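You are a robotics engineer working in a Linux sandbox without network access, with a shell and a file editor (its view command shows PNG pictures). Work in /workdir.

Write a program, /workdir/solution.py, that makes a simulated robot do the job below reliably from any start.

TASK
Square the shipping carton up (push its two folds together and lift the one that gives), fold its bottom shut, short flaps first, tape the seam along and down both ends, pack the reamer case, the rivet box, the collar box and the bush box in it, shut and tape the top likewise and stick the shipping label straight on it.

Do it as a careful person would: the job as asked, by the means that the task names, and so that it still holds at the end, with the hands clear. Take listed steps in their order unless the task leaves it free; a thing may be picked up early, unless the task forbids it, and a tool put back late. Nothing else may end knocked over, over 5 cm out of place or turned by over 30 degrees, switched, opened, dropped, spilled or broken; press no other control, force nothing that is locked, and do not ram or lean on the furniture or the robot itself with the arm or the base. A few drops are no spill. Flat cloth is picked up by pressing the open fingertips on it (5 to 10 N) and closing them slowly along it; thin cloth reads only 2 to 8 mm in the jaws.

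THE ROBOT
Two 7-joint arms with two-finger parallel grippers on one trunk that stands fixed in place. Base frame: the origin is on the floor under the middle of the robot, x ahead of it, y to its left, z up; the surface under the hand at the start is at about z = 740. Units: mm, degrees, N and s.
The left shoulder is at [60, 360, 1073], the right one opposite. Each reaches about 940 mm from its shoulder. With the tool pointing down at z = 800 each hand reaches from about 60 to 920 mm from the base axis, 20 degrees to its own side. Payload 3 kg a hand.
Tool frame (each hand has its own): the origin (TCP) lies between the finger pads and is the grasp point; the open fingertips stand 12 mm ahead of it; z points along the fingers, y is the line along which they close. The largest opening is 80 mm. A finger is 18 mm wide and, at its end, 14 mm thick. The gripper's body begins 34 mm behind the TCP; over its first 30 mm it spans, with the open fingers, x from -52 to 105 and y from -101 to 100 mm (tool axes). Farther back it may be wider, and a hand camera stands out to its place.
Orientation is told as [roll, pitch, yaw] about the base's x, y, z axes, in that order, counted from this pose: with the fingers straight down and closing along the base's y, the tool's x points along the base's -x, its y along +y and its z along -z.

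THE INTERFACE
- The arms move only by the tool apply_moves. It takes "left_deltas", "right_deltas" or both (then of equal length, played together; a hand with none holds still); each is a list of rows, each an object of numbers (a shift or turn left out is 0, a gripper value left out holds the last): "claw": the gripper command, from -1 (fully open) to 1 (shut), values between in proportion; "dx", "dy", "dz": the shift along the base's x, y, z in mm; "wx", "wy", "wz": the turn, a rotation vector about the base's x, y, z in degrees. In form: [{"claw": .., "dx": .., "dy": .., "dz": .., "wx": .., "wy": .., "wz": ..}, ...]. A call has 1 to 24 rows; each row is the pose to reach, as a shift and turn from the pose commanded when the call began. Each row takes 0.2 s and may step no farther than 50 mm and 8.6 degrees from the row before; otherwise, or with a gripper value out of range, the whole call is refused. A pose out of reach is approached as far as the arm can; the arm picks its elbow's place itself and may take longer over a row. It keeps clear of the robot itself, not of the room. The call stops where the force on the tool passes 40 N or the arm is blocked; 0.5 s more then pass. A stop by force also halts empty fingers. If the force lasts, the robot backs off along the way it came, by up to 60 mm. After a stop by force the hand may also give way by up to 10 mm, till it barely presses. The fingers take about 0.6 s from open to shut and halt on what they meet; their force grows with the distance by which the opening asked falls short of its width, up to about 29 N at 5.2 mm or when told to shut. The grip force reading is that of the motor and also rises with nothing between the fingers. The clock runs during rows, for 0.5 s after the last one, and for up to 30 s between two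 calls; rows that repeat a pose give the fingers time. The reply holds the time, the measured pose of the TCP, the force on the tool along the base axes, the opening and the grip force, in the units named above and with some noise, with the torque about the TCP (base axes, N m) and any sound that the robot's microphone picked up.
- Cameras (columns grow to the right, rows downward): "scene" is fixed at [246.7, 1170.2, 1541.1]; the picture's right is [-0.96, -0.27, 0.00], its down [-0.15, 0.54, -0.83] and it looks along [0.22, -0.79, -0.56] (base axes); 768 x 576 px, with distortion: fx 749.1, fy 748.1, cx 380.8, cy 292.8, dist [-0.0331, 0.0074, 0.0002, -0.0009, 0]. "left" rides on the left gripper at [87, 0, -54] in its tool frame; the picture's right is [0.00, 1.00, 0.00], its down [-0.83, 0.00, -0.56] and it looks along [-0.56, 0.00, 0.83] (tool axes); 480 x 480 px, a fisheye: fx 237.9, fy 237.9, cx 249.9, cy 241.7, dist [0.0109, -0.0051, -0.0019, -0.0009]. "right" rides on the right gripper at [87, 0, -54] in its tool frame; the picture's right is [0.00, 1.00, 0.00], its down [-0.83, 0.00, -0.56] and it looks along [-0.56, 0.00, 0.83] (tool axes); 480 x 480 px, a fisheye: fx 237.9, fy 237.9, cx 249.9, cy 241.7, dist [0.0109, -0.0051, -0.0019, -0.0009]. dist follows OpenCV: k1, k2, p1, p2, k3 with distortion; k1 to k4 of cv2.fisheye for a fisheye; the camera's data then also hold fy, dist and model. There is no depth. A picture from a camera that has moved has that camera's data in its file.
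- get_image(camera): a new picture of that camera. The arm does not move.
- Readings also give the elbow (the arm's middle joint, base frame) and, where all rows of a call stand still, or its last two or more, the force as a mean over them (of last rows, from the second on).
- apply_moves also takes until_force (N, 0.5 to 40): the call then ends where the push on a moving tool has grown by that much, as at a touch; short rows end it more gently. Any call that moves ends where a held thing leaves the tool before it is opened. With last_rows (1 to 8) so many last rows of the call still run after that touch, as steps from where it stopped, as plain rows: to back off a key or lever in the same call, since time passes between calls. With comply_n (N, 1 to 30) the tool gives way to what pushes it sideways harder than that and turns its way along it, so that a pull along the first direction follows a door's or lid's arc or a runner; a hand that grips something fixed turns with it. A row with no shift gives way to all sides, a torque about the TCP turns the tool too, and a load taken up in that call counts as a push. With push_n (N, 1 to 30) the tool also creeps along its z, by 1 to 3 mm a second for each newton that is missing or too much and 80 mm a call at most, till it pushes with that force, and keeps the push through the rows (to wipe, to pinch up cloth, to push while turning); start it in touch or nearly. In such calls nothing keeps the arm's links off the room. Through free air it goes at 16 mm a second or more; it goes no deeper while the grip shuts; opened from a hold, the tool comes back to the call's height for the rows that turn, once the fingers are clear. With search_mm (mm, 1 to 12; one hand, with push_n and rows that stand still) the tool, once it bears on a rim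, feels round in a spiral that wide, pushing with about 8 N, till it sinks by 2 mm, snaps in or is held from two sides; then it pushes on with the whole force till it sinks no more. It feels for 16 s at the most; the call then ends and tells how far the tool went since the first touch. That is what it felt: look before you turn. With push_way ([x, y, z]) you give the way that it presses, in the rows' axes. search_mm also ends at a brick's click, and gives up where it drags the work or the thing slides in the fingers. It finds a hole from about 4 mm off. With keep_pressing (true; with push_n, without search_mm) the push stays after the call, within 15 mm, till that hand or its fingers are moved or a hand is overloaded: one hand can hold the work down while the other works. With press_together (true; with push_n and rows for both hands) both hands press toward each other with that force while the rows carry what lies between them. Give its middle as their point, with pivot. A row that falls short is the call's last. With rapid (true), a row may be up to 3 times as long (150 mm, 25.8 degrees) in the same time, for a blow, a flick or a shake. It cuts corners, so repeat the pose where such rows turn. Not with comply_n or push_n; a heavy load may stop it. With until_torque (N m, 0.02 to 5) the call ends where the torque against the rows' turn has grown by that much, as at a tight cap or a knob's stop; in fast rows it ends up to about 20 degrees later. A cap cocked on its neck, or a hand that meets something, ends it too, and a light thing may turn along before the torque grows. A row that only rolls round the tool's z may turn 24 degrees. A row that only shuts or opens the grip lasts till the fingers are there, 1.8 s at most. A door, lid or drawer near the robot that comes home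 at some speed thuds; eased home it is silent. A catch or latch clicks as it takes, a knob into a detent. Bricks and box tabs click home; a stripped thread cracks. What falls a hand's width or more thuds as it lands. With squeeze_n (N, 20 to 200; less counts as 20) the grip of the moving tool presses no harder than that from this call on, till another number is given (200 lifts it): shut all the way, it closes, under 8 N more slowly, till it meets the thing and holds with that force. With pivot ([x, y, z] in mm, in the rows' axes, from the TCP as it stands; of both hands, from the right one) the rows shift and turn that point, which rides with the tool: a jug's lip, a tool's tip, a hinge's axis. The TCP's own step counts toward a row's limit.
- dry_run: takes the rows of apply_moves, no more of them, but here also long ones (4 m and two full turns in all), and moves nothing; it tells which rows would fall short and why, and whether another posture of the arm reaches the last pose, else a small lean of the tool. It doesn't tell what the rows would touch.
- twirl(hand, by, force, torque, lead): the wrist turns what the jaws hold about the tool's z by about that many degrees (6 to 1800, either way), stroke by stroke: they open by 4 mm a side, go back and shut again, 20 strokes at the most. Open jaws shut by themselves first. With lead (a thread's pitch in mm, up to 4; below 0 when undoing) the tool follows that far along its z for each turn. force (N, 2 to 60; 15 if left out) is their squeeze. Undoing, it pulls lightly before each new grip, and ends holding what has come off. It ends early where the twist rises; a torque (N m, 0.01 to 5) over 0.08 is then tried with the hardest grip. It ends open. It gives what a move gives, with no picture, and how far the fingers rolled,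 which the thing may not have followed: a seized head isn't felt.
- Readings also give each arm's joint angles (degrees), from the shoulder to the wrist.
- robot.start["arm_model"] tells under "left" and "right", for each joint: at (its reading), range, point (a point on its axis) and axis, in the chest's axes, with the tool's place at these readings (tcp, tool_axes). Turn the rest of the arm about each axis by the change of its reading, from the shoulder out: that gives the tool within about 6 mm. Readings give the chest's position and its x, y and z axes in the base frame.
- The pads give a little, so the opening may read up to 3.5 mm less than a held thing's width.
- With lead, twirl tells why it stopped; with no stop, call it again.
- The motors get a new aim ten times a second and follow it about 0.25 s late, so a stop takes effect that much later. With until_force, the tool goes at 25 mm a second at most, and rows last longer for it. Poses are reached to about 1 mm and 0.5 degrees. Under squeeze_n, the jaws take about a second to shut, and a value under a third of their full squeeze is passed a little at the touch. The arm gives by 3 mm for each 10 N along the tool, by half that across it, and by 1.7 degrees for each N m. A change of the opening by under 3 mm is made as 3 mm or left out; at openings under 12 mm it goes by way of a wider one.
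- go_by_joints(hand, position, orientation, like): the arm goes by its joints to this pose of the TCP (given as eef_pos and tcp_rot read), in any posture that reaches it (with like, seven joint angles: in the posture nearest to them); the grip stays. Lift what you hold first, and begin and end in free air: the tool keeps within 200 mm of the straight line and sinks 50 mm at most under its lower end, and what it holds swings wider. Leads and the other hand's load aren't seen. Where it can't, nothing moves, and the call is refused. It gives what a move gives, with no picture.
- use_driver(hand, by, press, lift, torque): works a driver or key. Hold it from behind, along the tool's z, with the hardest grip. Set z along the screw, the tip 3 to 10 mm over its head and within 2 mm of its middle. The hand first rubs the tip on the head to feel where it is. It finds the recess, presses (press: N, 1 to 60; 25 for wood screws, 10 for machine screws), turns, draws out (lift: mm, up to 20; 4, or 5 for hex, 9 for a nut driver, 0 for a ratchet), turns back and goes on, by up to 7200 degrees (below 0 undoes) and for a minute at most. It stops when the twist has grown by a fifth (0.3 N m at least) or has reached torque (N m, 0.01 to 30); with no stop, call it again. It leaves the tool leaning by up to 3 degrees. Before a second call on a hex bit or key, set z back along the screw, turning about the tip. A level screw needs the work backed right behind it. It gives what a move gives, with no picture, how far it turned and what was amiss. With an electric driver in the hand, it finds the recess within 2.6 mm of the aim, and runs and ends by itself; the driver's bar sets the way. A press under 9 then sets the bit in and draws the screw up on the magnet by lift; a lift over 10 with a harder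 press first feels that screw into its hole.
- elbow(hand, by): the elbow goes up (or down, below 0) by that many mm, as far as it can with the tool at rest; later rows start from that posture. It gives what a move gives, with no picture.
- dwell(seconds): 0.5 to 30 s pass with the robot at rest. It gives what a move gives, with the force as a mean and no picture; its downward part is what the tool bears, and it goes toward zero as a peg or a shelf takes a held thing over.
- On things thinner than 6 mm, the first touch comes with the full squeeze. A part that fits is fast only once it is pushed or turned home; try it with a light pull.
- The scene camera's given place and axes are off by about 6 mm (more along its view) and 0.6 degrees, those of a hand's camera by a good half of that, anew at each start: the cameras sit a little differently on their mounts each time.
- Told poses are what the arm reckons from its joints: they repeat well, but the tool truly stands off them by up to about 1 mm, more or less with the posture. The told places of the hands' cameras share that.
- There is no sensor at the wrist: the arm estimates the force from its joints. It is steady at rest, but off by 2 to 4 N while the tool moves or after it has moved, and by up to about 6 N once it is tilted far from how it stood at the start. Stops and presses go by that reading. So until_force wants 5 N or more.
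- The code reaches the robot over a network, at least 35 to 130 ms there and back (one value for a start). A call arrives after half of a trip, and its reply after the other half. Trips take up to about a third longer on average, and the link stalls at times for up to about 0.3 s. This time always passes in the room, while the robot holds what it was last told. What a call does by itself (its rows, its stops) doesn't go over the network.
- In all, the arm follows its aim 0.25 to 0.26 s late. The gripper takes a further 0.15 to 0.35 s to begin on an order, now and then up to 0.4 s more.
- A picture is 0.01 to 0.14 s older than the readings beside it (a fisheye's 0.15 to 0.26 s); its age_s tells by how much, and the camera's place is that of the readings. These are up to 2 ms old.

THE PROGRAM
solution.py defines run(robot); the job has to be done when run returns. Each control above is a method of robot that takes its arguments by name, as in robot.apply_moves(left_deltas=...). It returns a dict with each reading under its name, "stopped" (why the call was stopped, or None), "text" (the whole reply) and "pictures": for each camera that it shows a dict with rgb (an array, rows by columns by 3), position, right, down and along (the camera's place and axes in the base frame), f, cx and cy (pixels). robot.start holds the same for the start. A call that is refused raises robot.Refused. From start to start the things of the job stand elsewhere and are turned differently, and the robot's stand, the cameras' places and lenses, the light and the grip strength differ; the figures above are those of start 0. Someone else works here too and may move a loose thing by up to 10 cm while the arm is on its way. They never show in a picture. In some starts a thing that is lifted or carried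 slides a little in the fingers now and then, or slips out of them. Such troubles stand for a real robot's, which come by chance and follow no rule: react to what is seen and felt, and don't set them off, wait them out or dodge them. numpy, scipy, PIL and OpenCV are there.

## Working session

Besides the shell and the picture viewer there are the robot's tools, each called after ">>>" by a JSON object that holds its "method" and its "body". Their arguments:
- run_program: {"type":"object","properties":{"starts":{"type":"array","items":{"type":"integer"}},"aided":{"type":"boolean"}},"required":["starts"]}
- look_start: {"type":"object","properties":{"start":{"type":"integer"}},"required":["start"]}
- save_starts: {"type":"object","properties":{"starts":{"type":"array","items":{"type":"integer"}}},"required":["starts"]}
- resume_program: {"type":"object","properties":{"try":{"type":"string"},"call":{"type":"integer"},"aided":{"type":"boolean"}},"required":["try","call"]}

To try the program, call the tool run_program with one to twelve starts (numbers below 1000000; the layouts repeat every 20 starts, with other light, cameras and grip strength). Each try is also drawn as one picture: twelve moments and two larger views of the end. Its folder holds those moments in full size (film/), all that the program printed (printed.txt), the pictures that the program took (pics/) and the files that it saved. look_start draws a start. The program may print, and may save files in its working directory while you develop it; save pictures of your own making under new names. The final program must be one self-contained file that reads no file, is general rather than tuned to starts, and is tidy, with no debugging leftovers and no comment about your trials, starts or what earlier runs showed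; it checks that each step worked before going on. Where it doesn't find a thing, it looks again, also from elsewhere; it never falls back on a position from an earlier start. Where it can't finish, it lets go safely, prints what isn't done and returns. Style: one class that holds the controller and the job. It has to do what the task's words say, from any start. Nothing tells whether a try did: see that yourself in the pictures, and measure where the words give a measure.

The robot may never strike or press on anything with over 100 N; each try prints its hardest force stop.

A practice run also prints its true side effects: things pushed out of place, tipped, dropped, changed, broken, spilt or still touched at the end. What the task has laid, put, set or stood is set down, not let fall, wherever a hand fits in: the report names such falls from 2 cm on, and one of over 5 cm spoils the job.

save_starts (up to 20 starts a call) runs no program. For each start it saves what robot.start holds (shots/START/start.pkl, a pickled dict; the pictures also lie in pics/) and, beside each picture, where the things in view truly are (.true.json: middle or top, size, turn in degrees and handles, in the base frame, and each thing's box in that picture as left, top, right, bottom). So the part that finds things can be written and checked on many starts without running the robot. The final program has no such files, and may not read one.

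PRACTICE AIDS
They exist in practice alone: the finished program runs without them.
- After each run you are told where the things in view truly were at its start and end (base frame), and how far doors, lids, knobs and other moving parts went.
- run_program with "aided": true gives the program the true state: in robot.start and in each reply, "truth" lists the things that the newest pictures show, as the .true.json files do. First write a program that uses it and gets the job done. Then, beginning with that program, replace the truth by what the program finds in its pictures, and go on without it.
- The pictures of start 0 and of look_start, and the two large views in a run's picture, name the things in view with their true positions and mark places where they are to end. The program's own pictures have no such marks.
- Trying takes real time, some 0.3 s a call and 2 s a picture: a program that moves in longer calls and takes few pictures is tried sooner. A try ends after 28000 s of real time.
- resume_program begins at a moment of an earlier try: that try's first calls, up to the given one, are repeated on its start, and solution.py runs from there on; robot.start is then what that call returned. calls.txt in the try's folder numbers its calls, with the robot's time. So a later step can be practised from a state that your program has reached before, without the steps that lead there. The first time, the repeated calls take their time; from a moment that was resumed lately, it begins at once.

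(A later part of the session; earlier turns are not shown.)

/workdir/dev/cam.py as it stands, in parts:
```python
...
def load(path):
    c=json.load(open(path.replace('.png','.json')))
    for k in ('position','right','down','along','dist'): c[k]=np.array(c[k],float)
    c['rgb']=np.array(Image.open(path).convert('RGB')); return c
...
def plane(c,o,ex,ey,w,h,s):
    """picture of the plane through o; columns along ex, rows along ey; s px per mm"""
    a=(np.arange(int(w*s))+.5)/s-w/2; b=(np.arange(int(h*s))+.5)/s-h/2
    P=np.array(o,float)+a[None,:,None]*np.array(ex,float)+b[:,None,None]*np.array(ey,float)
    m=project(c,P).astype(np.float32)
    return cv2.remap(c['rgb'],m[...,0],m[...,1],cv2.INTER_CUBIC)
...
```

>>> {"method": "run_program", "body": {"starts": [13,14,15,16,17,18,19], "aided": true}}

```text
start 13: the program ran to its end; ended at 32 s after 24 calls; force stops 0; side effects: none; picture: runs/036_start13/film.png
truly, at the start (base frame, mm): shipping carton middle [522.0, 33.0, 742.0], turned -101.0 degrees; reamer case middle [537.0, 205.0, 752.0], turned 18.0 degrees; shipping carton inside top [478.0, 41.0, 818.0], turned -101.0 degrees; rivet box middle [309.0, 338.0, 758.0], turned -95.0 degrees; collar box middle [494.0, 333.0, 758.0], turned 39.0 degrees; bush box middle [392.0, 192.0, 757.0], turned 166.0 degrees; shipping label middle [685.0, -335.0, 815.0], turned -115.0 degrees; shipping carton back wall middle [494.0, -115.0, 751.0], turned to 178.0 degrees (shut 90.0, open 0.0); shipping carton back bottom flap middle [406.0, -98.0, 751.0], turned to 0.0 degrees (shut 90.0, open 0.0); shipping carton right bottom flap middle [405.0, -128.0, 744.0], turned to -0.0 degrees (shut 90.0, open 0.0); shipping carton back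 top flap middle [581.0, -131.0, 751.0], turned to 0.0 degrees (shut 90.0, open 0.0); shipping carton left wall middle [527.0, 62.0, 748.0], turned to 2.0 degrees (shut 90.0, open 0.0); shipping carton front bottom flap middle [434.0, 49.0, 742.0], turned to 0.0 degrees (shut 90.0, open 0.0); shipping carton left bottom flap middle [444.0, 78.0, 748.0], turned to 0.0 degrees (shut 90.0, open 0.0); shipping carton front top flap middle [609.0, 16.0, 742.0], turned to 0.0 degrees (shut 90.0, open 0.0); shipping carton left top flap middle [611.0, 46.0, 748.0], turned to 0.0 degrees (shut 90.0, open 0.0)
truly, at the end (base frame, mm): shipping carton middle [522.0, 33.0, 742.0], turned -101.0 degrees; reamer case middle [537.0, 205.0, 752.0], turned 18.0 degrees; shipping carton inside top [478.0, 41.0, 818.0], turned -101.0 degrees; rivet box middle [309.0, 338.0, 758.0], turned -95.0 degrees; collar box middle [494.0, 333.0, 758.0], turned 39.0 degrees; bush box middle [392.0, 192.0, 757.0], turned 166.0 degrees; shipping label middle [685.0, -335.0, 815.0], turned -115.0 degrees; shipping carton left bottom flap middle [444.0, 78.0, 748.0], turned to 0.0 degrees (shut 90.0, open 0.0); shipping carton front bottom flap middle [434.0, 49.0, 742.0], turned to 0.0 degrees (shut 90.0, open 0.0); shipping carton left wall middle [527.0, 62.0, 748.0], turned to 2.0 degrees (shut 90.0, open 0.0); shipping carton left top flap middle [611.0, 46.0, 748.0], turned to 0.0 degrees (shut 90.0, open 0.0); shipping carton front top flap middle [609.0, 16.0, 742.0], turned to 0.0 degrees (shut 90.0, open 0.0); red tape gun middle [412.0, -359.0, 769.0], turned 7.0 degrees; shipping carton back bottom flap middle [406.0, -98.0, 751.0], turned to 0.0 degrees (shut 90.0, open 0.0); shipping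 carton back wall middle [494.0, -115.0, 751.0], turned to 178.0 degrees (shut 90.0, open 0.0); shipping carton right bottom flap middle [405.0, -128.0, 744.0], turned to -0.0 degrees (shut 90.0, open 0.0)
truly, parts that move: shipping carton back wall turns from 90 (shut) to 0 (open) degrees: 178 at the start, 178 to 178 on the way, 178 at the end; shipping carton back bottom flap turns from 90 (shut) to 0 (open) degrees: 0 at the start, 0 to 0 on the way, 0 at the end; shipping carton right bottom flap turns from 90 (shut) to 0 (open) degrees: -0 at the start, -0 to -0 on the way, -0 at the end; shipping carton back top flap turns from 90 (shut) to 0 (open) degrees: 0 at the start, 0 to 0 on the way, 0 at the end; shipping carton left wall turns from 90 (shut) to 0 (open) degrees: 2 at the start, 2 to 2 on the way, 2 at the end; shipping carton front bottom flap turns from 90 (shut) to 0 (open) degrees: 0 at the start, 0 to 0 on the way, 0 at the end; shipping carton left bottom flap turns from 90 (shut) to 0 (open) degrees: 0 at the start, 0 to 0 on the way, 0 at the end; shipping carton front top flap turns from 90 (shut) to 0 (open) degrees: 0 at the start, 0 to 0 on the way, 0 at the end

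start 14: the program ran to its end; ended at 31 s after 24 calls; force stops 0; side effects: none; picture: runs/036_start14/film.png
truly, at the start (base frame, mm): shipping carton middle [377.0, -59.0, 742.0], turned -89.0 degrees; reamer case middle [457.0, 288.0, 752.0], turned -137.0 degrees; shipping carton inside top [333.0, -60.0, 818.0], turned -89.0 degrees; rivet box middle [578.0, 226.0, 758.0], turned -101.0 degrees; collar box middle [308.0, 158.0, 758.0], turned -179.0 degrees; bush box middle [329.0, 259.0, 757.0], turned 126.0 degrees; shipping label middle [651.0, -352.0, 815.0], turned -121.0 degrees; shipping carton back top flap middle [469.0, -207.0, 751.0], turned to 0.0 degrees (shut 90.0, open 0.0); shipping carton back wall middle [380.0, -209.0, 751.0], turned to 178.0 degrees (shut 90.0, open 0.0); leaflet middle [734.0, 62.0, 873.0], turned -91.0 degrees; shipping carton front top flap middle [466.0, -58.0, 742.0], turned to 0.0 degrees (shut 90.0, open 0.0); shipping carton left top flap middle [462.0, -28.0, 748.0], turned to 0.0 degrees (shut 90.0, open 0.0); shipping carton left wall middle [377.0, -29.0, 748.0], turned to 2.0 degrees (shut 90.0, open 0.0); shipping carton back bottom flap middle [291.0, -210.0, 751.0], turned to 0.0 degrees (shut 90.0, open 0.0); red tape gun middle [412.0, -432.0, 769.0], turned 13.0 degrees; label feeder middle [674.0, -366.0, 777.0], turned -121.0 degrees
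truly, at the end (base frame, mm): shipping carton middle [377.0, -59.0, 742.0], turned -89.0 degrees; reamer case middle [457.0, 288.0, 752.0], turned -137.0 degrees; shipping carton inside top [333.0, -60.0, 818.0], turned -89.0 degrees; rivet box middle [578.0, 226.0, 758.0], turned -101.0 degrees; collar box middle [308.0, 158.0, 758.0], turned -179.0 degrees; bush box middle [329.0, 259.0, 757.0], turned 126.0 degrees; shipping label middle [651.0, -352.0, 815.0], turned -121.0 degrees; shipping carton left wall middle [377.0, -29.0, 748.0], turned to 2.0 degrees (shut 90.0, open 0.0); red tape gun middle [412.0, -432.0, 769.0], turned 13.0 degrees; shipping carton left top flap middle [462.0, -28.0, 748.0], turned to 0.0 degrees (shut 90.0, open 0.0); shipping carton left bottom flap middle [292.0, -30.0, 748.0], turned to 0.0 degrees (shut 90.0, open 0.0); shipping carton front top flap middle [466.0, -58.0, 742.0], turned to 0.0 degrees (shut 90.0, open 0.0); shipping carton front bottom flap middle [289.0, -60.0, 742.0], turned to 0.0 degrees (shut 90.0, open 0.0); green tray middle [342.0, 603.0, 757.0], turned -90.0 degrees; shipping carton back top flap middle [469.0, -207.0, 751.0], turned to 0.0 degrees (shut 90.0, open 0.0); label feeder middle [674.0, -366.0, 777.0], turned -121.0 degrees
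truly, parts that move: shipping carton back top flap turns from 90 (shut) to 0 (open) degrees: 0 at the start, 0 to 0 on the way, 0 at the end; shipping carton back wall turns from 90 (shut) to 0 (open) degrees: 178 at the start, 178 to 178 on the way, 178 at the end; shipping carton front top flap turns from 90 (shut) to 0 (open) degrees: 0 at the start, 0 to 0 on the way, 0 at the end; shipping carton left top flap turns from 90 (shut) to 0 (open) degrees: 0 at the start, 0 to 0 on the way, 0 at the end; shipping carton left wall turns from 90 (shut) to 0 (open) degrees: 2 at the start, 2 to 2 on the way, 2 at the end; shipping carton back bottom flap turns from 90 (shut) to 0 (open) degrees: 0 at the start, 0 to 0 on the way, 0 at the end; shipping carton right wall turns from 90 (shut) to 0 (open) degrees: 2 at the start, 2 to 2 on the way, 2 at the end; shipping carton right top flap turns from 90 (shut) to 0 (open) degrees: -0 at the start, -0 to -0 on the way, -0 at the end

start 15: the program ran to its end; ended at 31 s after 24 calls; force stops 0; side effects: none; picture: runs/036_start15/film.png
truly, at the start (base frame, mm): shipping carton middle [402.0, 20.0, 742.0], turned -90.0 degrees; reamer case middle [606.0, 31.0, 752.0], turned -27.0 degrees; shipping carton inside top [357.0, 20.0, 818.0], turned -90.0 degrees; rivet box middle [355.0, 185.0, 758.0], turned -12.0 degrees; collar box middle [431.0, 399.0, 758.0], turned -66.0 degrees; bush box middle [553.0, 153.0, 757.0], turned 5.0 degrees; shipping label middle [627.0, -335.0, 815.0], turned -90.0 degrees; shipping carton back top flap middle [491.0, -130.0, 751.0], turned to 0.0 degrees (shut 90.0, open 0.0); shipping carton right top flap middle [487.0, -160.0, 744.0], turned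 to -0.0 degrees (shut 90.0, open 0.0); label feeder middle [653.0, -335.0, 777.0], turned -90.0 degrees; shipping carton left top flap middle [487.0, 50.0, 748.0], turned to 0.0 degrees (shut 90.0, open 0.0); shipping carton left wall middle [402.0, 50.0, 748.0], turned to 2.0 degrees (shut 90.0, open 0.0); shipping carton back wall middle [402.0, -130.0, 751.0], turned to 178.0 degrees (shut 90.0, open 0.0); shipping carton right wall middle [402.0, -160.0, 744.0], turned to 2.0 degrees (shut 90.0, open 0.0); shipping carton left bottom flap middle [317.0, 50.0, 748.0], turned to 0.0 degrees (shut 90.0, open 0.0); leaflet middle [781.0, 15.0, 873.0], turned -90.0 degrees
truly, at the end (base frame, mm): shipping carton middle [402.0, 20.0, 742.0], turned -90.0 degrees; reamer case middle [606.0, 31.0, 752.0], turned -27.0 degrees; shipping carton inside top [357.0, 20.0, 818.0], turned -90.0 degrees; rivet box middle [355.0, 185.0, 758.0], turned -12.0 degrees; collar box middle [431.0, 399.0, 758.0], turned -66.0 degrees; bush box middle [553.0, 153.0, 757.0], turned 5.0 degrees; shipping label middle [627.0, -335.0, 815.0], turned -90.0 degrees; shipping carton left top flap middle [487.0, 50.0, 748.0], turned to 0.0 degrees (shut 90.0, open 0.0); shipping carton front top flap middle [491.0, 20.0, 742.0], turned to 0.0 degrees (shut 90.0, open 0.0); shipping carton left wall middle [402.0, 50.0, 748.0], turned to 2.0 degrees (shut 90.0, open 0.0); leaflet middle [781.0, 15.0, 873.0], turned -90.0 degrees; shipping carton left bottom flap middle [317.0, 50.0, 748.0], turned to 0.0 degrees (shut 90.0, open 0.0); shipping carton front bottom flap middle [313.0, 20.0, 742.0], turned to 0.0 degrees (shut 90.0, open 0.0); red tape gun middle [411.0, -425.0, 769.0], turned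 0.0 degrees; shipping carton back top flap middle [491.0, -130.0, 751.0], turned to 0.0 degrees (shut 90.0, open 0.0); shipping carton back wall middle [402.0, -130.0, 751.0], turned to 178.0 degrees (shut 90.0, open 0.0)
truly, parts that move: shipping carton back top flap turns from 90 (shut) to 0 (open) degrees: 0 at the start, 0 to 0 on the way, 0 at the end; shipping carton right top flap turns from 90 (shut) to 0 (open) degrees: -0 at the start, -0 to -0 on the way, -0 at the end; shipping carton left top flap turns from 90 (shut) to 0 (open) degrees: 0 at the start, 0 to 0 on the way, 0 at the end; shipping carton left wall turns from 90 (shut) to 0 (open) degrees: 2 at the start, 2 to 2 on the way, 2 at the end; shipping carton back wall turns from 90 (shut) to 0 (open) degrees: 178 at the start, 178 to 178 on the way, 178 at the end; shipping carton right wall turns from 90 (shut) to 0 (open) degrees: 2 at the start, 2 to 2 on the way, 2 at the end; shipping carton left bottom flap turns from 90 (shut) to 0 (open) degrees: 0 at the start, 0 to 0 on the way, 0 at the end; shipping carton front top flap turns from 90 (shut) to 0 (open) degrees: 0 at the start, 0 to 0 on the way, 0 at the end

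start 16: the program ran to its end; ended at 32 s after 24 calls; force stops 0; side effects: none; picture: runs/036_start16/film.png
truly, at the start (base frame, mm): shipping carton middle [502.0, -30.0, 742.0], turned -90.0 degrees; reamer case middle [722.0, -3.0, 752.0], turned -104.0 degrees; shipping carton inside top [457.0, -30.0, 818.0], turned -90.0 degrees; rivet box middle [564.0, 312.0, 758.0], turned -18.0 degrees; collar box middle [654.0, 226.0, 758.0], turned -5.0 degrees; bush box middle [416.0, 327.0, 757.0], turned -97.0 degrees; shipping label middle [727.0, -385.0, 815.0], turned -90.0 degrees; shipping carton back top flap middle [591.0, -180.0, 751.0], turned to 0.0 degrees (shut 90.0, open 0.0); label feeder middle [753.0, -385.0, 777.0], turned -90.0 degrees; shipping carton back wall middle [502.0, -180.0, 751.0], turned to 178.0 degrees (shut 90.0, open 0.0); red tray middle [647.0, 600.0, 757.0], turned -90.0 degrees; red tape gun middle [511.0, -475.0, 769.0], turned 0.0 degrees; green tray middle [442.0, 603.0, 757.0], turned -90.0 degrees; shipping carton back bottom flap middle [413.0, -180.0, 751.0], turned to 0.0 degrees (shut 90.0, open 0.0); shipping carton front top flap middle [591.0, -30.0, 742.0], turned to 0.0 degrees (shut 90.0, open 0.0); leaflet middle [881.0, -35.0, 873.0], turned -90.0 degrees
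truly, at the end (base frame, mm): shipping carton middle [502.0, -30.0, 742.0], turned -90.0 degrees; reamer case middle [722.0, -3.0, 752.0], turned -104.0 degrees; shipping carton inside top [457.0, -30.0, 818.0], turned -90.0 degrees; rivet box middle [564.0, 312.0, 758.0], turned -18.0 degrees; collar box middle [654.0, 226.0, 758.0], turned -5.0 degrees; bush box middle [416.0, 327.0, 757.0], turned -97.0 degrees; shipping label middle [727.0, -385.0, 815.0], turned -90.0 degrees; green tray middle [442.0, 603.0, 757.0], turned -90.0 degrees; red tape gun middle [511.0, -475.0, 769.0], turned 0.0 degrees; shipping carton left bottom flap middle [417.0, 0.0, 748.0], turned to 0.0 degrees (shut 90.0, open 0.0); shipping carton left wall middle [502.0, 0.0, 748.0], turned to 2.0 degrees (shut 90.0, open 0.0); red tray middle [647.0, 600.0, 757.0], turned -90.0 degrees; shipping carton front bottom flap middle [413.0, -30.0, 742.0], turned to 0.0 degrees (shut 90.0, open 0.0); shipping carton back bottom flap middle [413.0, -180.0, 751.0], turned to 0.0 degrees (shut 90.0, open 0.0); shipping carton back wall middle [502.0, -180.0, 751.0], turned to 178.0 degrees (shut 90.0, open 0.0); shipping carton left top flap middle [587.0, 0.0, 748.0], turned to 0.0 degrees (shut 90.0, open 0.0)
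truly, parts that move: shipping carton back top flap turns from 90 (shut) to 0 (open) degrees: 0 at the start, 0 to 0 on the way, 0 at the end; shipping carton back wall turns from 90 (shut) to 0 (open) degrees: 178 at the start, 178 to 178 on the way, 178 at the end; shipping carton back bottom flap turns from 90 (shut) to 0 (open) degrees: 0 at the start, 0 to 0 on the way, 0 at the end; shipping carton front top flap turns from 90 (shut) to 0 (open) degrees: 0 at the start, 0 to 0 on the way, 0 at the end; shipping carton left wall turns from 90 (shut) to 0 (open) degrees: 2 at the start, 2 to 2 on the way, 2 at the end; shipping carton left top flap turns from 90 (shut) to 0 (open) degrees: 0 at the start, 0 to 0 on the way, 0 at the end; shipping carton front bottom flap turns from 90 (shut) to 0 (open) degrees: 0 at the start, 0 to 0 on the way, 0 at the end; shipping carton left bottom flap turns from 90 (shut) to 0 (open) degrees: 0 at the start, 0 to 0 on the way, 0 at the end

start 17: the program ran to its end; ended at 32 s after 24 calls; force stops 0; side effects: none; picture: runs/036_start17/film.png
truly, at the start (base frame, mm): shipping carton middle [488.0, -132.0, 742.0], turned -110.0 degrees; reamer case middle [564.0, 84.0, 752.0], turned -72.0 degrees; shipping carton inside top [446.0, -117.0, 818.0], turned -110.0 degrees; rivet box middle [341.0, 49.0, 758.0], turned 167.0 degrees; collar box middle [389.0, 264.0, 758.0], turned -48.0 degrees; bush box middle [541.0, 223.0, 757.0], turned 17.0 degrees; shipping label middle [672.0, -452.0, 815.0], turned -80.0 degrees; label feeder middle [698.0, -448.0, 777.0], turned -80.0 degrees; shipping carton back top flap middle [522.0, -303.0, 751.0], turned to 0.0 degrees (shut 90.0, open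 0.0); shipping carton right top flap middle [508.0, -330.0, 744.0], turned to -0.0 degrees (shut 90.0, open 0.0); leaflet middle [739.0, -42.0, 873.0], turned -92.0 degrees; red tape gun middle [392.0, -500.0, 769.0], turned 7.0 degrees; shipping carton back wall middle [438.0, -273.0, 751.0], turned to 178.0 degrees (shut 90.0, open 0.0); shipping carton right wall middle [428.0, -302.0, 744.0], turned to 2.0 degrees (shut 90.0, open 0.0); shipping carton front top flap middle [572.0, -162.0, 742.0], turned to 0.0 degrees (shut 90.0, open 0.0); shipping carton left wall middle [499.0, -103.0, 748.0], turned to 2.0 degrees (shut 90.0, open 0.0)
truly, at the end (base frame, mm): shipping carton middle [488.0, -132.0, 742.0], turned -110.0 degrees; reamer case middle [564.0, 84.0, 752.0], turned -72.0 degrees; shipping carton inside top [446.0, -117.0, 818.0], turned -110.0 degrees; rivet box middle [341.0, 49.0, 758.0], turned 167.0 degrees; collar box middle [389.0, 264.0, 758.0], turned -48.0 degrees; bush box middle [541.0, 223.0, 757.0], turned 17.0 degrees; shipping label middle [672.0, -452.0, 815.0], turned -80.0 degrees; leaflet middle [739.0, -42.0, 873.0], turned -92.0 degrees; red tape gun middle [392.0, -500.0, 769.0], turned 7.0 degrees; shipping carton right top flap middle [508.0, -330.0, 744.0], turned to -0.0 degrees (shut 90.0, open 0.0); shipping carton right wall middle [428.0, -302.0, 744.0], turned to 2.0 degrees (shut 90.0, open 0.0); shipping carton back top flap middle [522.0, -303.0, 751.0], turned to 0.0 degrees (shut 90.0, open 0.0); shipping carton back wall middle [438.0, -273.0, 751.0], turned to 178.0 degrees (shut 90.0, open 0.0); shipping carton left bottom flap middle [418.0, -75.0, 748.0], turned to 0.0 degrees (shut 90.0, open 0.0);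 red tray middle [547.0, 550.0, 757.0], turned -90.0 degrees; shipping carton left wall middle [499.0, -103.0, 748.0], turned to 2.0 degrees (shut 90.0, open 0.0)
truly, parts that move: shipping carton back top flap turns from 90 (shut) to 0 (open) degrees: 0 at the start, 0 to 0 on the way, 0 at the end; shipping carton right top flap turns from 90 (shut) to 0 (open) degrees: -0 at the start, -0 to -0 on the way, -0 at the end; shipping carton back wall turns from 90 (shut) to 0 (open) degrees: 178 at the start, 178 to 178 on the way, 178 at the end; shipping carton right wall turns from 90 (shut) to 0 (open) degrees: 2 at the start, 2 to 2 on the way, 2 at the end; shipping carton front top flap turns from 90 (shut) to 0 (open) degrees: 0 at the start, 0 to 0 on the way, 0 at the end; shipping carton left wall turns from 90 (shut) to 0 (open) degrees: 2 at the start, 2 to 2 on the way, 2 at the end; shipping carton left top flap turns from 90 (shut) to 0 (open) degrees: 0 at the start, 0 to 0 on the way, 0 at the end; shipping carton back bottom flap turns from 90 (shut) to 0 (open) degrees: 0 at the start, 0 to 0 on the way, 0 at the end

start 18: the program ran to its end; ended at 32 s after 24 calls; force stops 0; side effects: none; picture: runs/036_start18/film.png
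truly, at the start (base frame, mm): shipping carton middle [414.0, -50.0, 742.0], turned -104.0 degrees; reamer case middle [625.0, -40.0, 752.0], turned -93.0 degrees; shipping carton inside top [371.0, -39.0, 818.0], turned -104.0 degrees; rivet box middle [544.0, 151.0, 758.0], turned -99.0 degrees; collar box middle [365.0, 202.0, 758.0], turned 81.0 degrees; bush box middle [469.0, 248.0, 757.0], turned -94.0 degrees; shipping label middle [646.0, -398.0, 815.0], turned -59.0 degrees; shipping carton back top flap middle [464.0, -217.0, 751.0], turned to 0.0 degrees (shut 90.0, open 0.0); shipping carton right top flap middle [453.0, -245.0, 744.0], turned to -0.0 degrees (shut 90.0, open 0.0); label feeder middle [669.0, -385.0, 777.0], turned -59.0 degrees; shipping carton back wall middle [378.0, -195.0, 751.0], turned to 178.0 degrees (shut 90.0, open 0.0); shipping carton right wall middle [371.0, -225.0, 744.0], turned to 2.0 degrees (shut 90.0, open 0.0); red tape gun middle [391.0, -455.0, 769.0], turned -4.0 degrees; shipping carton front top flap middle [500.0, -71.0, 742.0], turned to 0.0 degrees (shut 90.0, open 0.0); shipping carton left wall middle [421.0, -20.0, 748.0], turned to 2.0 degrees (shut 90.0, open 0.0); shipping carton left top flap middle [504.0, -41.0, 748.0], turned to 0.0 degrees (shut 90.0, open 0.0)
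truly, at the end (base frame, mm): shipping carton middle [414.0, -50.0, 742.0], turned -104.0 degrees; reamer case middle [625.0, -40.0, 752.0], turned -93.0 degrees; shipping carton inside top [371.0, -39.0, 818.0], turned -104.0 degrees; rivet box middle [544.0, 151.0, 758.0], turned -99.0 degrees; collar box middle [365.0, 202.0, 758.0], turned 81.0 degrees; bush box middle [469.0, 248.0, 757.0], turned -94.0 degrees; shipping label middle [646.0, -398.0, 815.0], turned -59.0 degrees; shipping carton left wall middle [421.0, -20.0, 748.0], turned to 2.0 degrees (shut 90.0, open 0.0); shipping carton left bottom flap middle [339.0, 0.0, 748.0], turned to 0.0 degrees (shut 90.0, open 0.0); shipping carton left top flap middle [504.0, -41.0, 748.0], turned to 0.0 degrees (shut 90.0, open 0.0); red tape gun middle [391.0, -455.0, 769.0], turned -4.0 degrees; shipping carton front bottom flap middle [328.0, -28.0, 742.0], turned to 0.0 degrees (shut 90.0, open 0.0); shipping carton front top flap middle [500.0, -71.0, 742.0], turned to 0.0 degrees (shut 90.0, open 0.0); shipping carton right top flap middle [453.0, -245.0, 744.0], turned to -0.0 degrees (shut 90.0, open 0.0); shipping carton back top flap middle [464.0, -217.0, 751.0], turned to 0.0 degrees (shut 90.0, open 0.0); label feeder middle [669.0, -385.0, 777.0], turned -59.0 degrees
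truly, parts that move: shipping carton back top flap turns from 90 (shut) to 0 (open) degrees: 0 at the start, 0 to 0 on the way, 0 at the end; shipping carton right top flap turns from 90 (shut) to 0 (open) degrees: -0 at the start, -0 to -0 on the way, -0 at the end; shipping carton back wall turns from 90 (shut) to 0 (open) degrees: 178 at the start, 178 to 178 on the way, 178 at the end; shipping carton right wall turns from 90 (shut) to 0 (open) degrees: 2 at the start, 2 to 2 on the way, 2 at the end; shipping carton front top flap turns from 90 (shut) to 0 (open) degrees: 0 at the start, 0 to 0 on the way, 0 at the end; shipping carton left wall turns from 90 (shut) to 0 (open) degrees: 2 at the start, 2 to 2 on the way, 2 at the end; shipping carton left top flap turns from 90 (shut) to 0 (open) degrees: 0 at the start, 0 to 0 on the way, 0 at the end; shipping carton back bottom flap turns from 90 (shut) to 0 (open) degrees: 0 at the start, 0 to 0 on the way, 0 at the end

start 19: the program ran to its end; ended at 32 s after 24 calls; force stops 0; side effects: none; picture: runs/036_start19/film.png
truly, at the start (base frame, mm): shipping carton middle [424.0, 18.0, 742.0], turned -74.0 degrees; reamer case middle [582.0, 239.0, 752.0], turned -124.0 degrees; shipping carton inside top [381.0, 6.0, 818.0], turned -74.0 degrees; rivet box middle [332.0, 197.0, 758.0], turned -38.0 degrees; collar box middle [526.0, 371.0, 758.0], turned -50.0 degrees; bush box middle [339.0, 395.0, 757.0], turned 139.0 degrees; shipping label middle [698.0, -368.0, 815.0], turned -98.0 degrees; shipping carton back top flap middle [550.0, -102.0, 751.0], turned to 0.0 degrees (shut 90.0, open 0.0); shipping carton back wall middle [464.0, -126.0, 751.0], turned to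 178.0 degrees (shut 90.0, open 0.0); leaflet middle [800.0, 27.0, 873.0], turned -98.0 degrees; label feeder middle [724.0, -372.0, 777.0], turned -98.0 degrees; shipping carton front top flap middle [509.0, 42.0, 742.0], turned to 0.0 degrees (shut 90.0, open 0.0); shipping carton back bottom flap middle [379.0, -150.0, 751.0], turned to 0.0 degrees (shut 90.0, open 0.0); shipping carton left top flap middle [498.0, 70.0, 748.0], turned to 0.0 degrees (shut 90.0, open 0.0); red tape gun middle [442.0, -398.0, 769.0], turned -5.0 degrees; shipping carton left wall middle [416.0, 47.0, 748.0], turned to 2.0 degrees (shut 90.0, open 0.0)
truly, at the end (base frame, mm): shipping carton middle [424.0, 18.0, 742.0], turned -74.0 degrees; reamer case middle [582.0, 239.0, 752.0], turned -124.0 degrees; shipping carton inside top [381.0, 6.0, 818.0], turned -74.0 degrees; rivet box middle [332.0, 197.0, 758.0], turned -38.0 degrees; collar box middle [526.0, 371.0, 758.0], turned -50.0 degrees; bush box middle [339.0, 395.0, 757.0], turned 139.0 degrees; shipping label middle [698.0, -368.0, 815.0], turned -98.0 degrees; green tray middle [392.0, 653.0, 757.0], turned -90.0 degrees; red tape gun middle [442.0, -398.0, 769.0], turned -5.0 degrees; red tray middle [597.0, 650.0, 757.0], turned -90.0 degrees; shipping carton left top flap middle [498.0, 70.0, 748.0], turned to 0.0 degrees (shut 90.0, open 0.0); shipping carton left wall middle [416.0, 47.0, 748.0], turned to 2.0 degrees (shut 90.0, open 0.0); shipping carton left bottom flap middle [334.0, 24.0, 748.0], turned to 0.0 degrees (shut 90.0, open 0.0); shipping carton front top flap middle [509.0, 42.0, 742.0], turned to 0.0 degrees (shut 90.0, open 0.0); shipping carton back bottom flap middle [379.0, -150.0, 751.0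], turned to 0.0 degrees (shut 90.0, open 0.0); label feeder middle [724.0, -372.0, 777.0], turned -98.0 degrees
truly, parts that move: shipping carton back top flap turns from 90 (shut) to 0 (open) degrees: 0 at the start, 0 to 0 on the way, 0 at the end; shipping carton back wall turns from 90 (shut) to 0 (open) degrees: 178 at the start, 178 to 178 on the way, 178 at the end; shipping carton front top flap turns from 90 (shut) to 0 (open) degrees: 0 at the start, 0 to 0 on the way, 0 at the end; shipping carton back bottom flap turns from 90 (shut) to 0 (open) degrees: 0 at the start, 0 to 0 on the way, 0 at the end; shipping carton left top flap turns from 90 (shut) to 0 (open) degrees: 0 at the start, 0 to 0 on the way, 0 at the end; shipping carton left wall turns from 90 (shut) to 0 (open) degrees: 2 at the start, 2 to 2 on the way, 2 at the end; shipping carton left bottom flap turns from 90 (shut) to 0 (open) degrees: 0 at the start, 0 to 0 on the way, 0 at the end; shipping carton right wall turns from 90 (shut) to 0 (open) degrees: 2 at the start, 2 to 2 on the way, 2 at the end
```

```bash
cd /workdir; cat > dev/lay.py <<'E'
import json,glob,os,numpy as np
def folder(k): return sorted(glob.glob(f'/workdir/runs/03[456]_start{k}'))[-1]
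def truth(k):
    T={}
    for f in glob.glob(f'/workdir/shots/{k}/pics/*.true.json'):
        d=json.load(open(f))
        for t in (d if isinstance(d,list) else d.get('things',d.get('truth'))): T[t['name'].replace('shipping carton ','')]=t
    p=folder(k)+'/truth.json'
    if os.path.exists(p): T.update(json.load(open(p)))
    return T
def pics(k): return [f for f in sorted(glob.glob(folder(k)+'/pics/*.png')) if '/000_' not in f]
E
python3 - <<'E'
import sys; sys.path.insert(0,'dev')
from lay import *
import cv2
from cam import *
tiles=[]
S=.3
def px(p): return (int((700-p[1])*S),int((1000-p[0])*S))
for k in range(20):
    T=truth(k); f=pics(k)
    a=[plane(load(g),[600,0,740],[0,-1,0],[-1,0,0],1400,800,S) for g in f[:2]]
    im=np.ascontiguousarray(np.hstack([a[0][:,:210],a[1][:,210:]]))
    def rect(t,x0,x1,y0,y1,col):
        a=np.radians(t['yaw']); u=np.array([np.cos(a),np.sin(a)]); v=np.array([-u[1],u[0]]); c=np.array(t['centre'][:2])
        cv2.polylines(im,[np.array([px(c+u*x+v*y) for x,y in((x0,y0),(x1,y0),(x1,y1),(x0,y1))])],True,col,1,cv2.LINE_AA)
    for n,t in T.items():
        if n=='shipping carton': rect(t,-105,255,-126,126,(255,255,0))
        elif 'size' in t and 'centre' in t and 'tray' not in n: rect(t,-t['size'][0]/2,t['size'][0]/2,-t['size'][1]/2,t['size'][1]/2,(0,0,255) if 'box' in n or 'case' in n else (0,255,255))
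    for x in(300,500,700):
        for y in(-400,-200,0,200,400): cv2.circle(im,px((x,y)),2 if (x,y)!=(500,0) else 4,(0,255,0),-1)
    cv2.putText(im,str(k),(3,16),0,.6,(255,0,0),2)
    tiles.append(im)
Image.fromarray(np.vstack([np.hstack(tiles[i:i+4]) for i in range(0,20,4)])).save('/tmp/m.png')
E
grep -h GRIP runs/03[56]*/log.txt | tr '\n' ' '; grep -l SHORT runs/03[56]*/log.txt
```

```text
GRIP 16.3 16.2 GRIP 19.4 19.4 GRIP 19.8 19.3 GRIP 34.0 31.7 GRIP 21.7 21.8 GRIP 23.4 22.9 GRIP 29.6 28.9 GRIP 28.5 29.7 GRIP 17.2 17.2 GRIP 21.8 21.9 GRIP 31.8 33.4 GRIP 18.8 20.7 GRIP 27.4 19.8 GRIP 17.3 17.8 GRIP 23.9 24.3 GRIP 20.5 20.4 GRIP 27.3 24.8 GRIP 17.9 17.9 GRIP 27.9 25.0 
```

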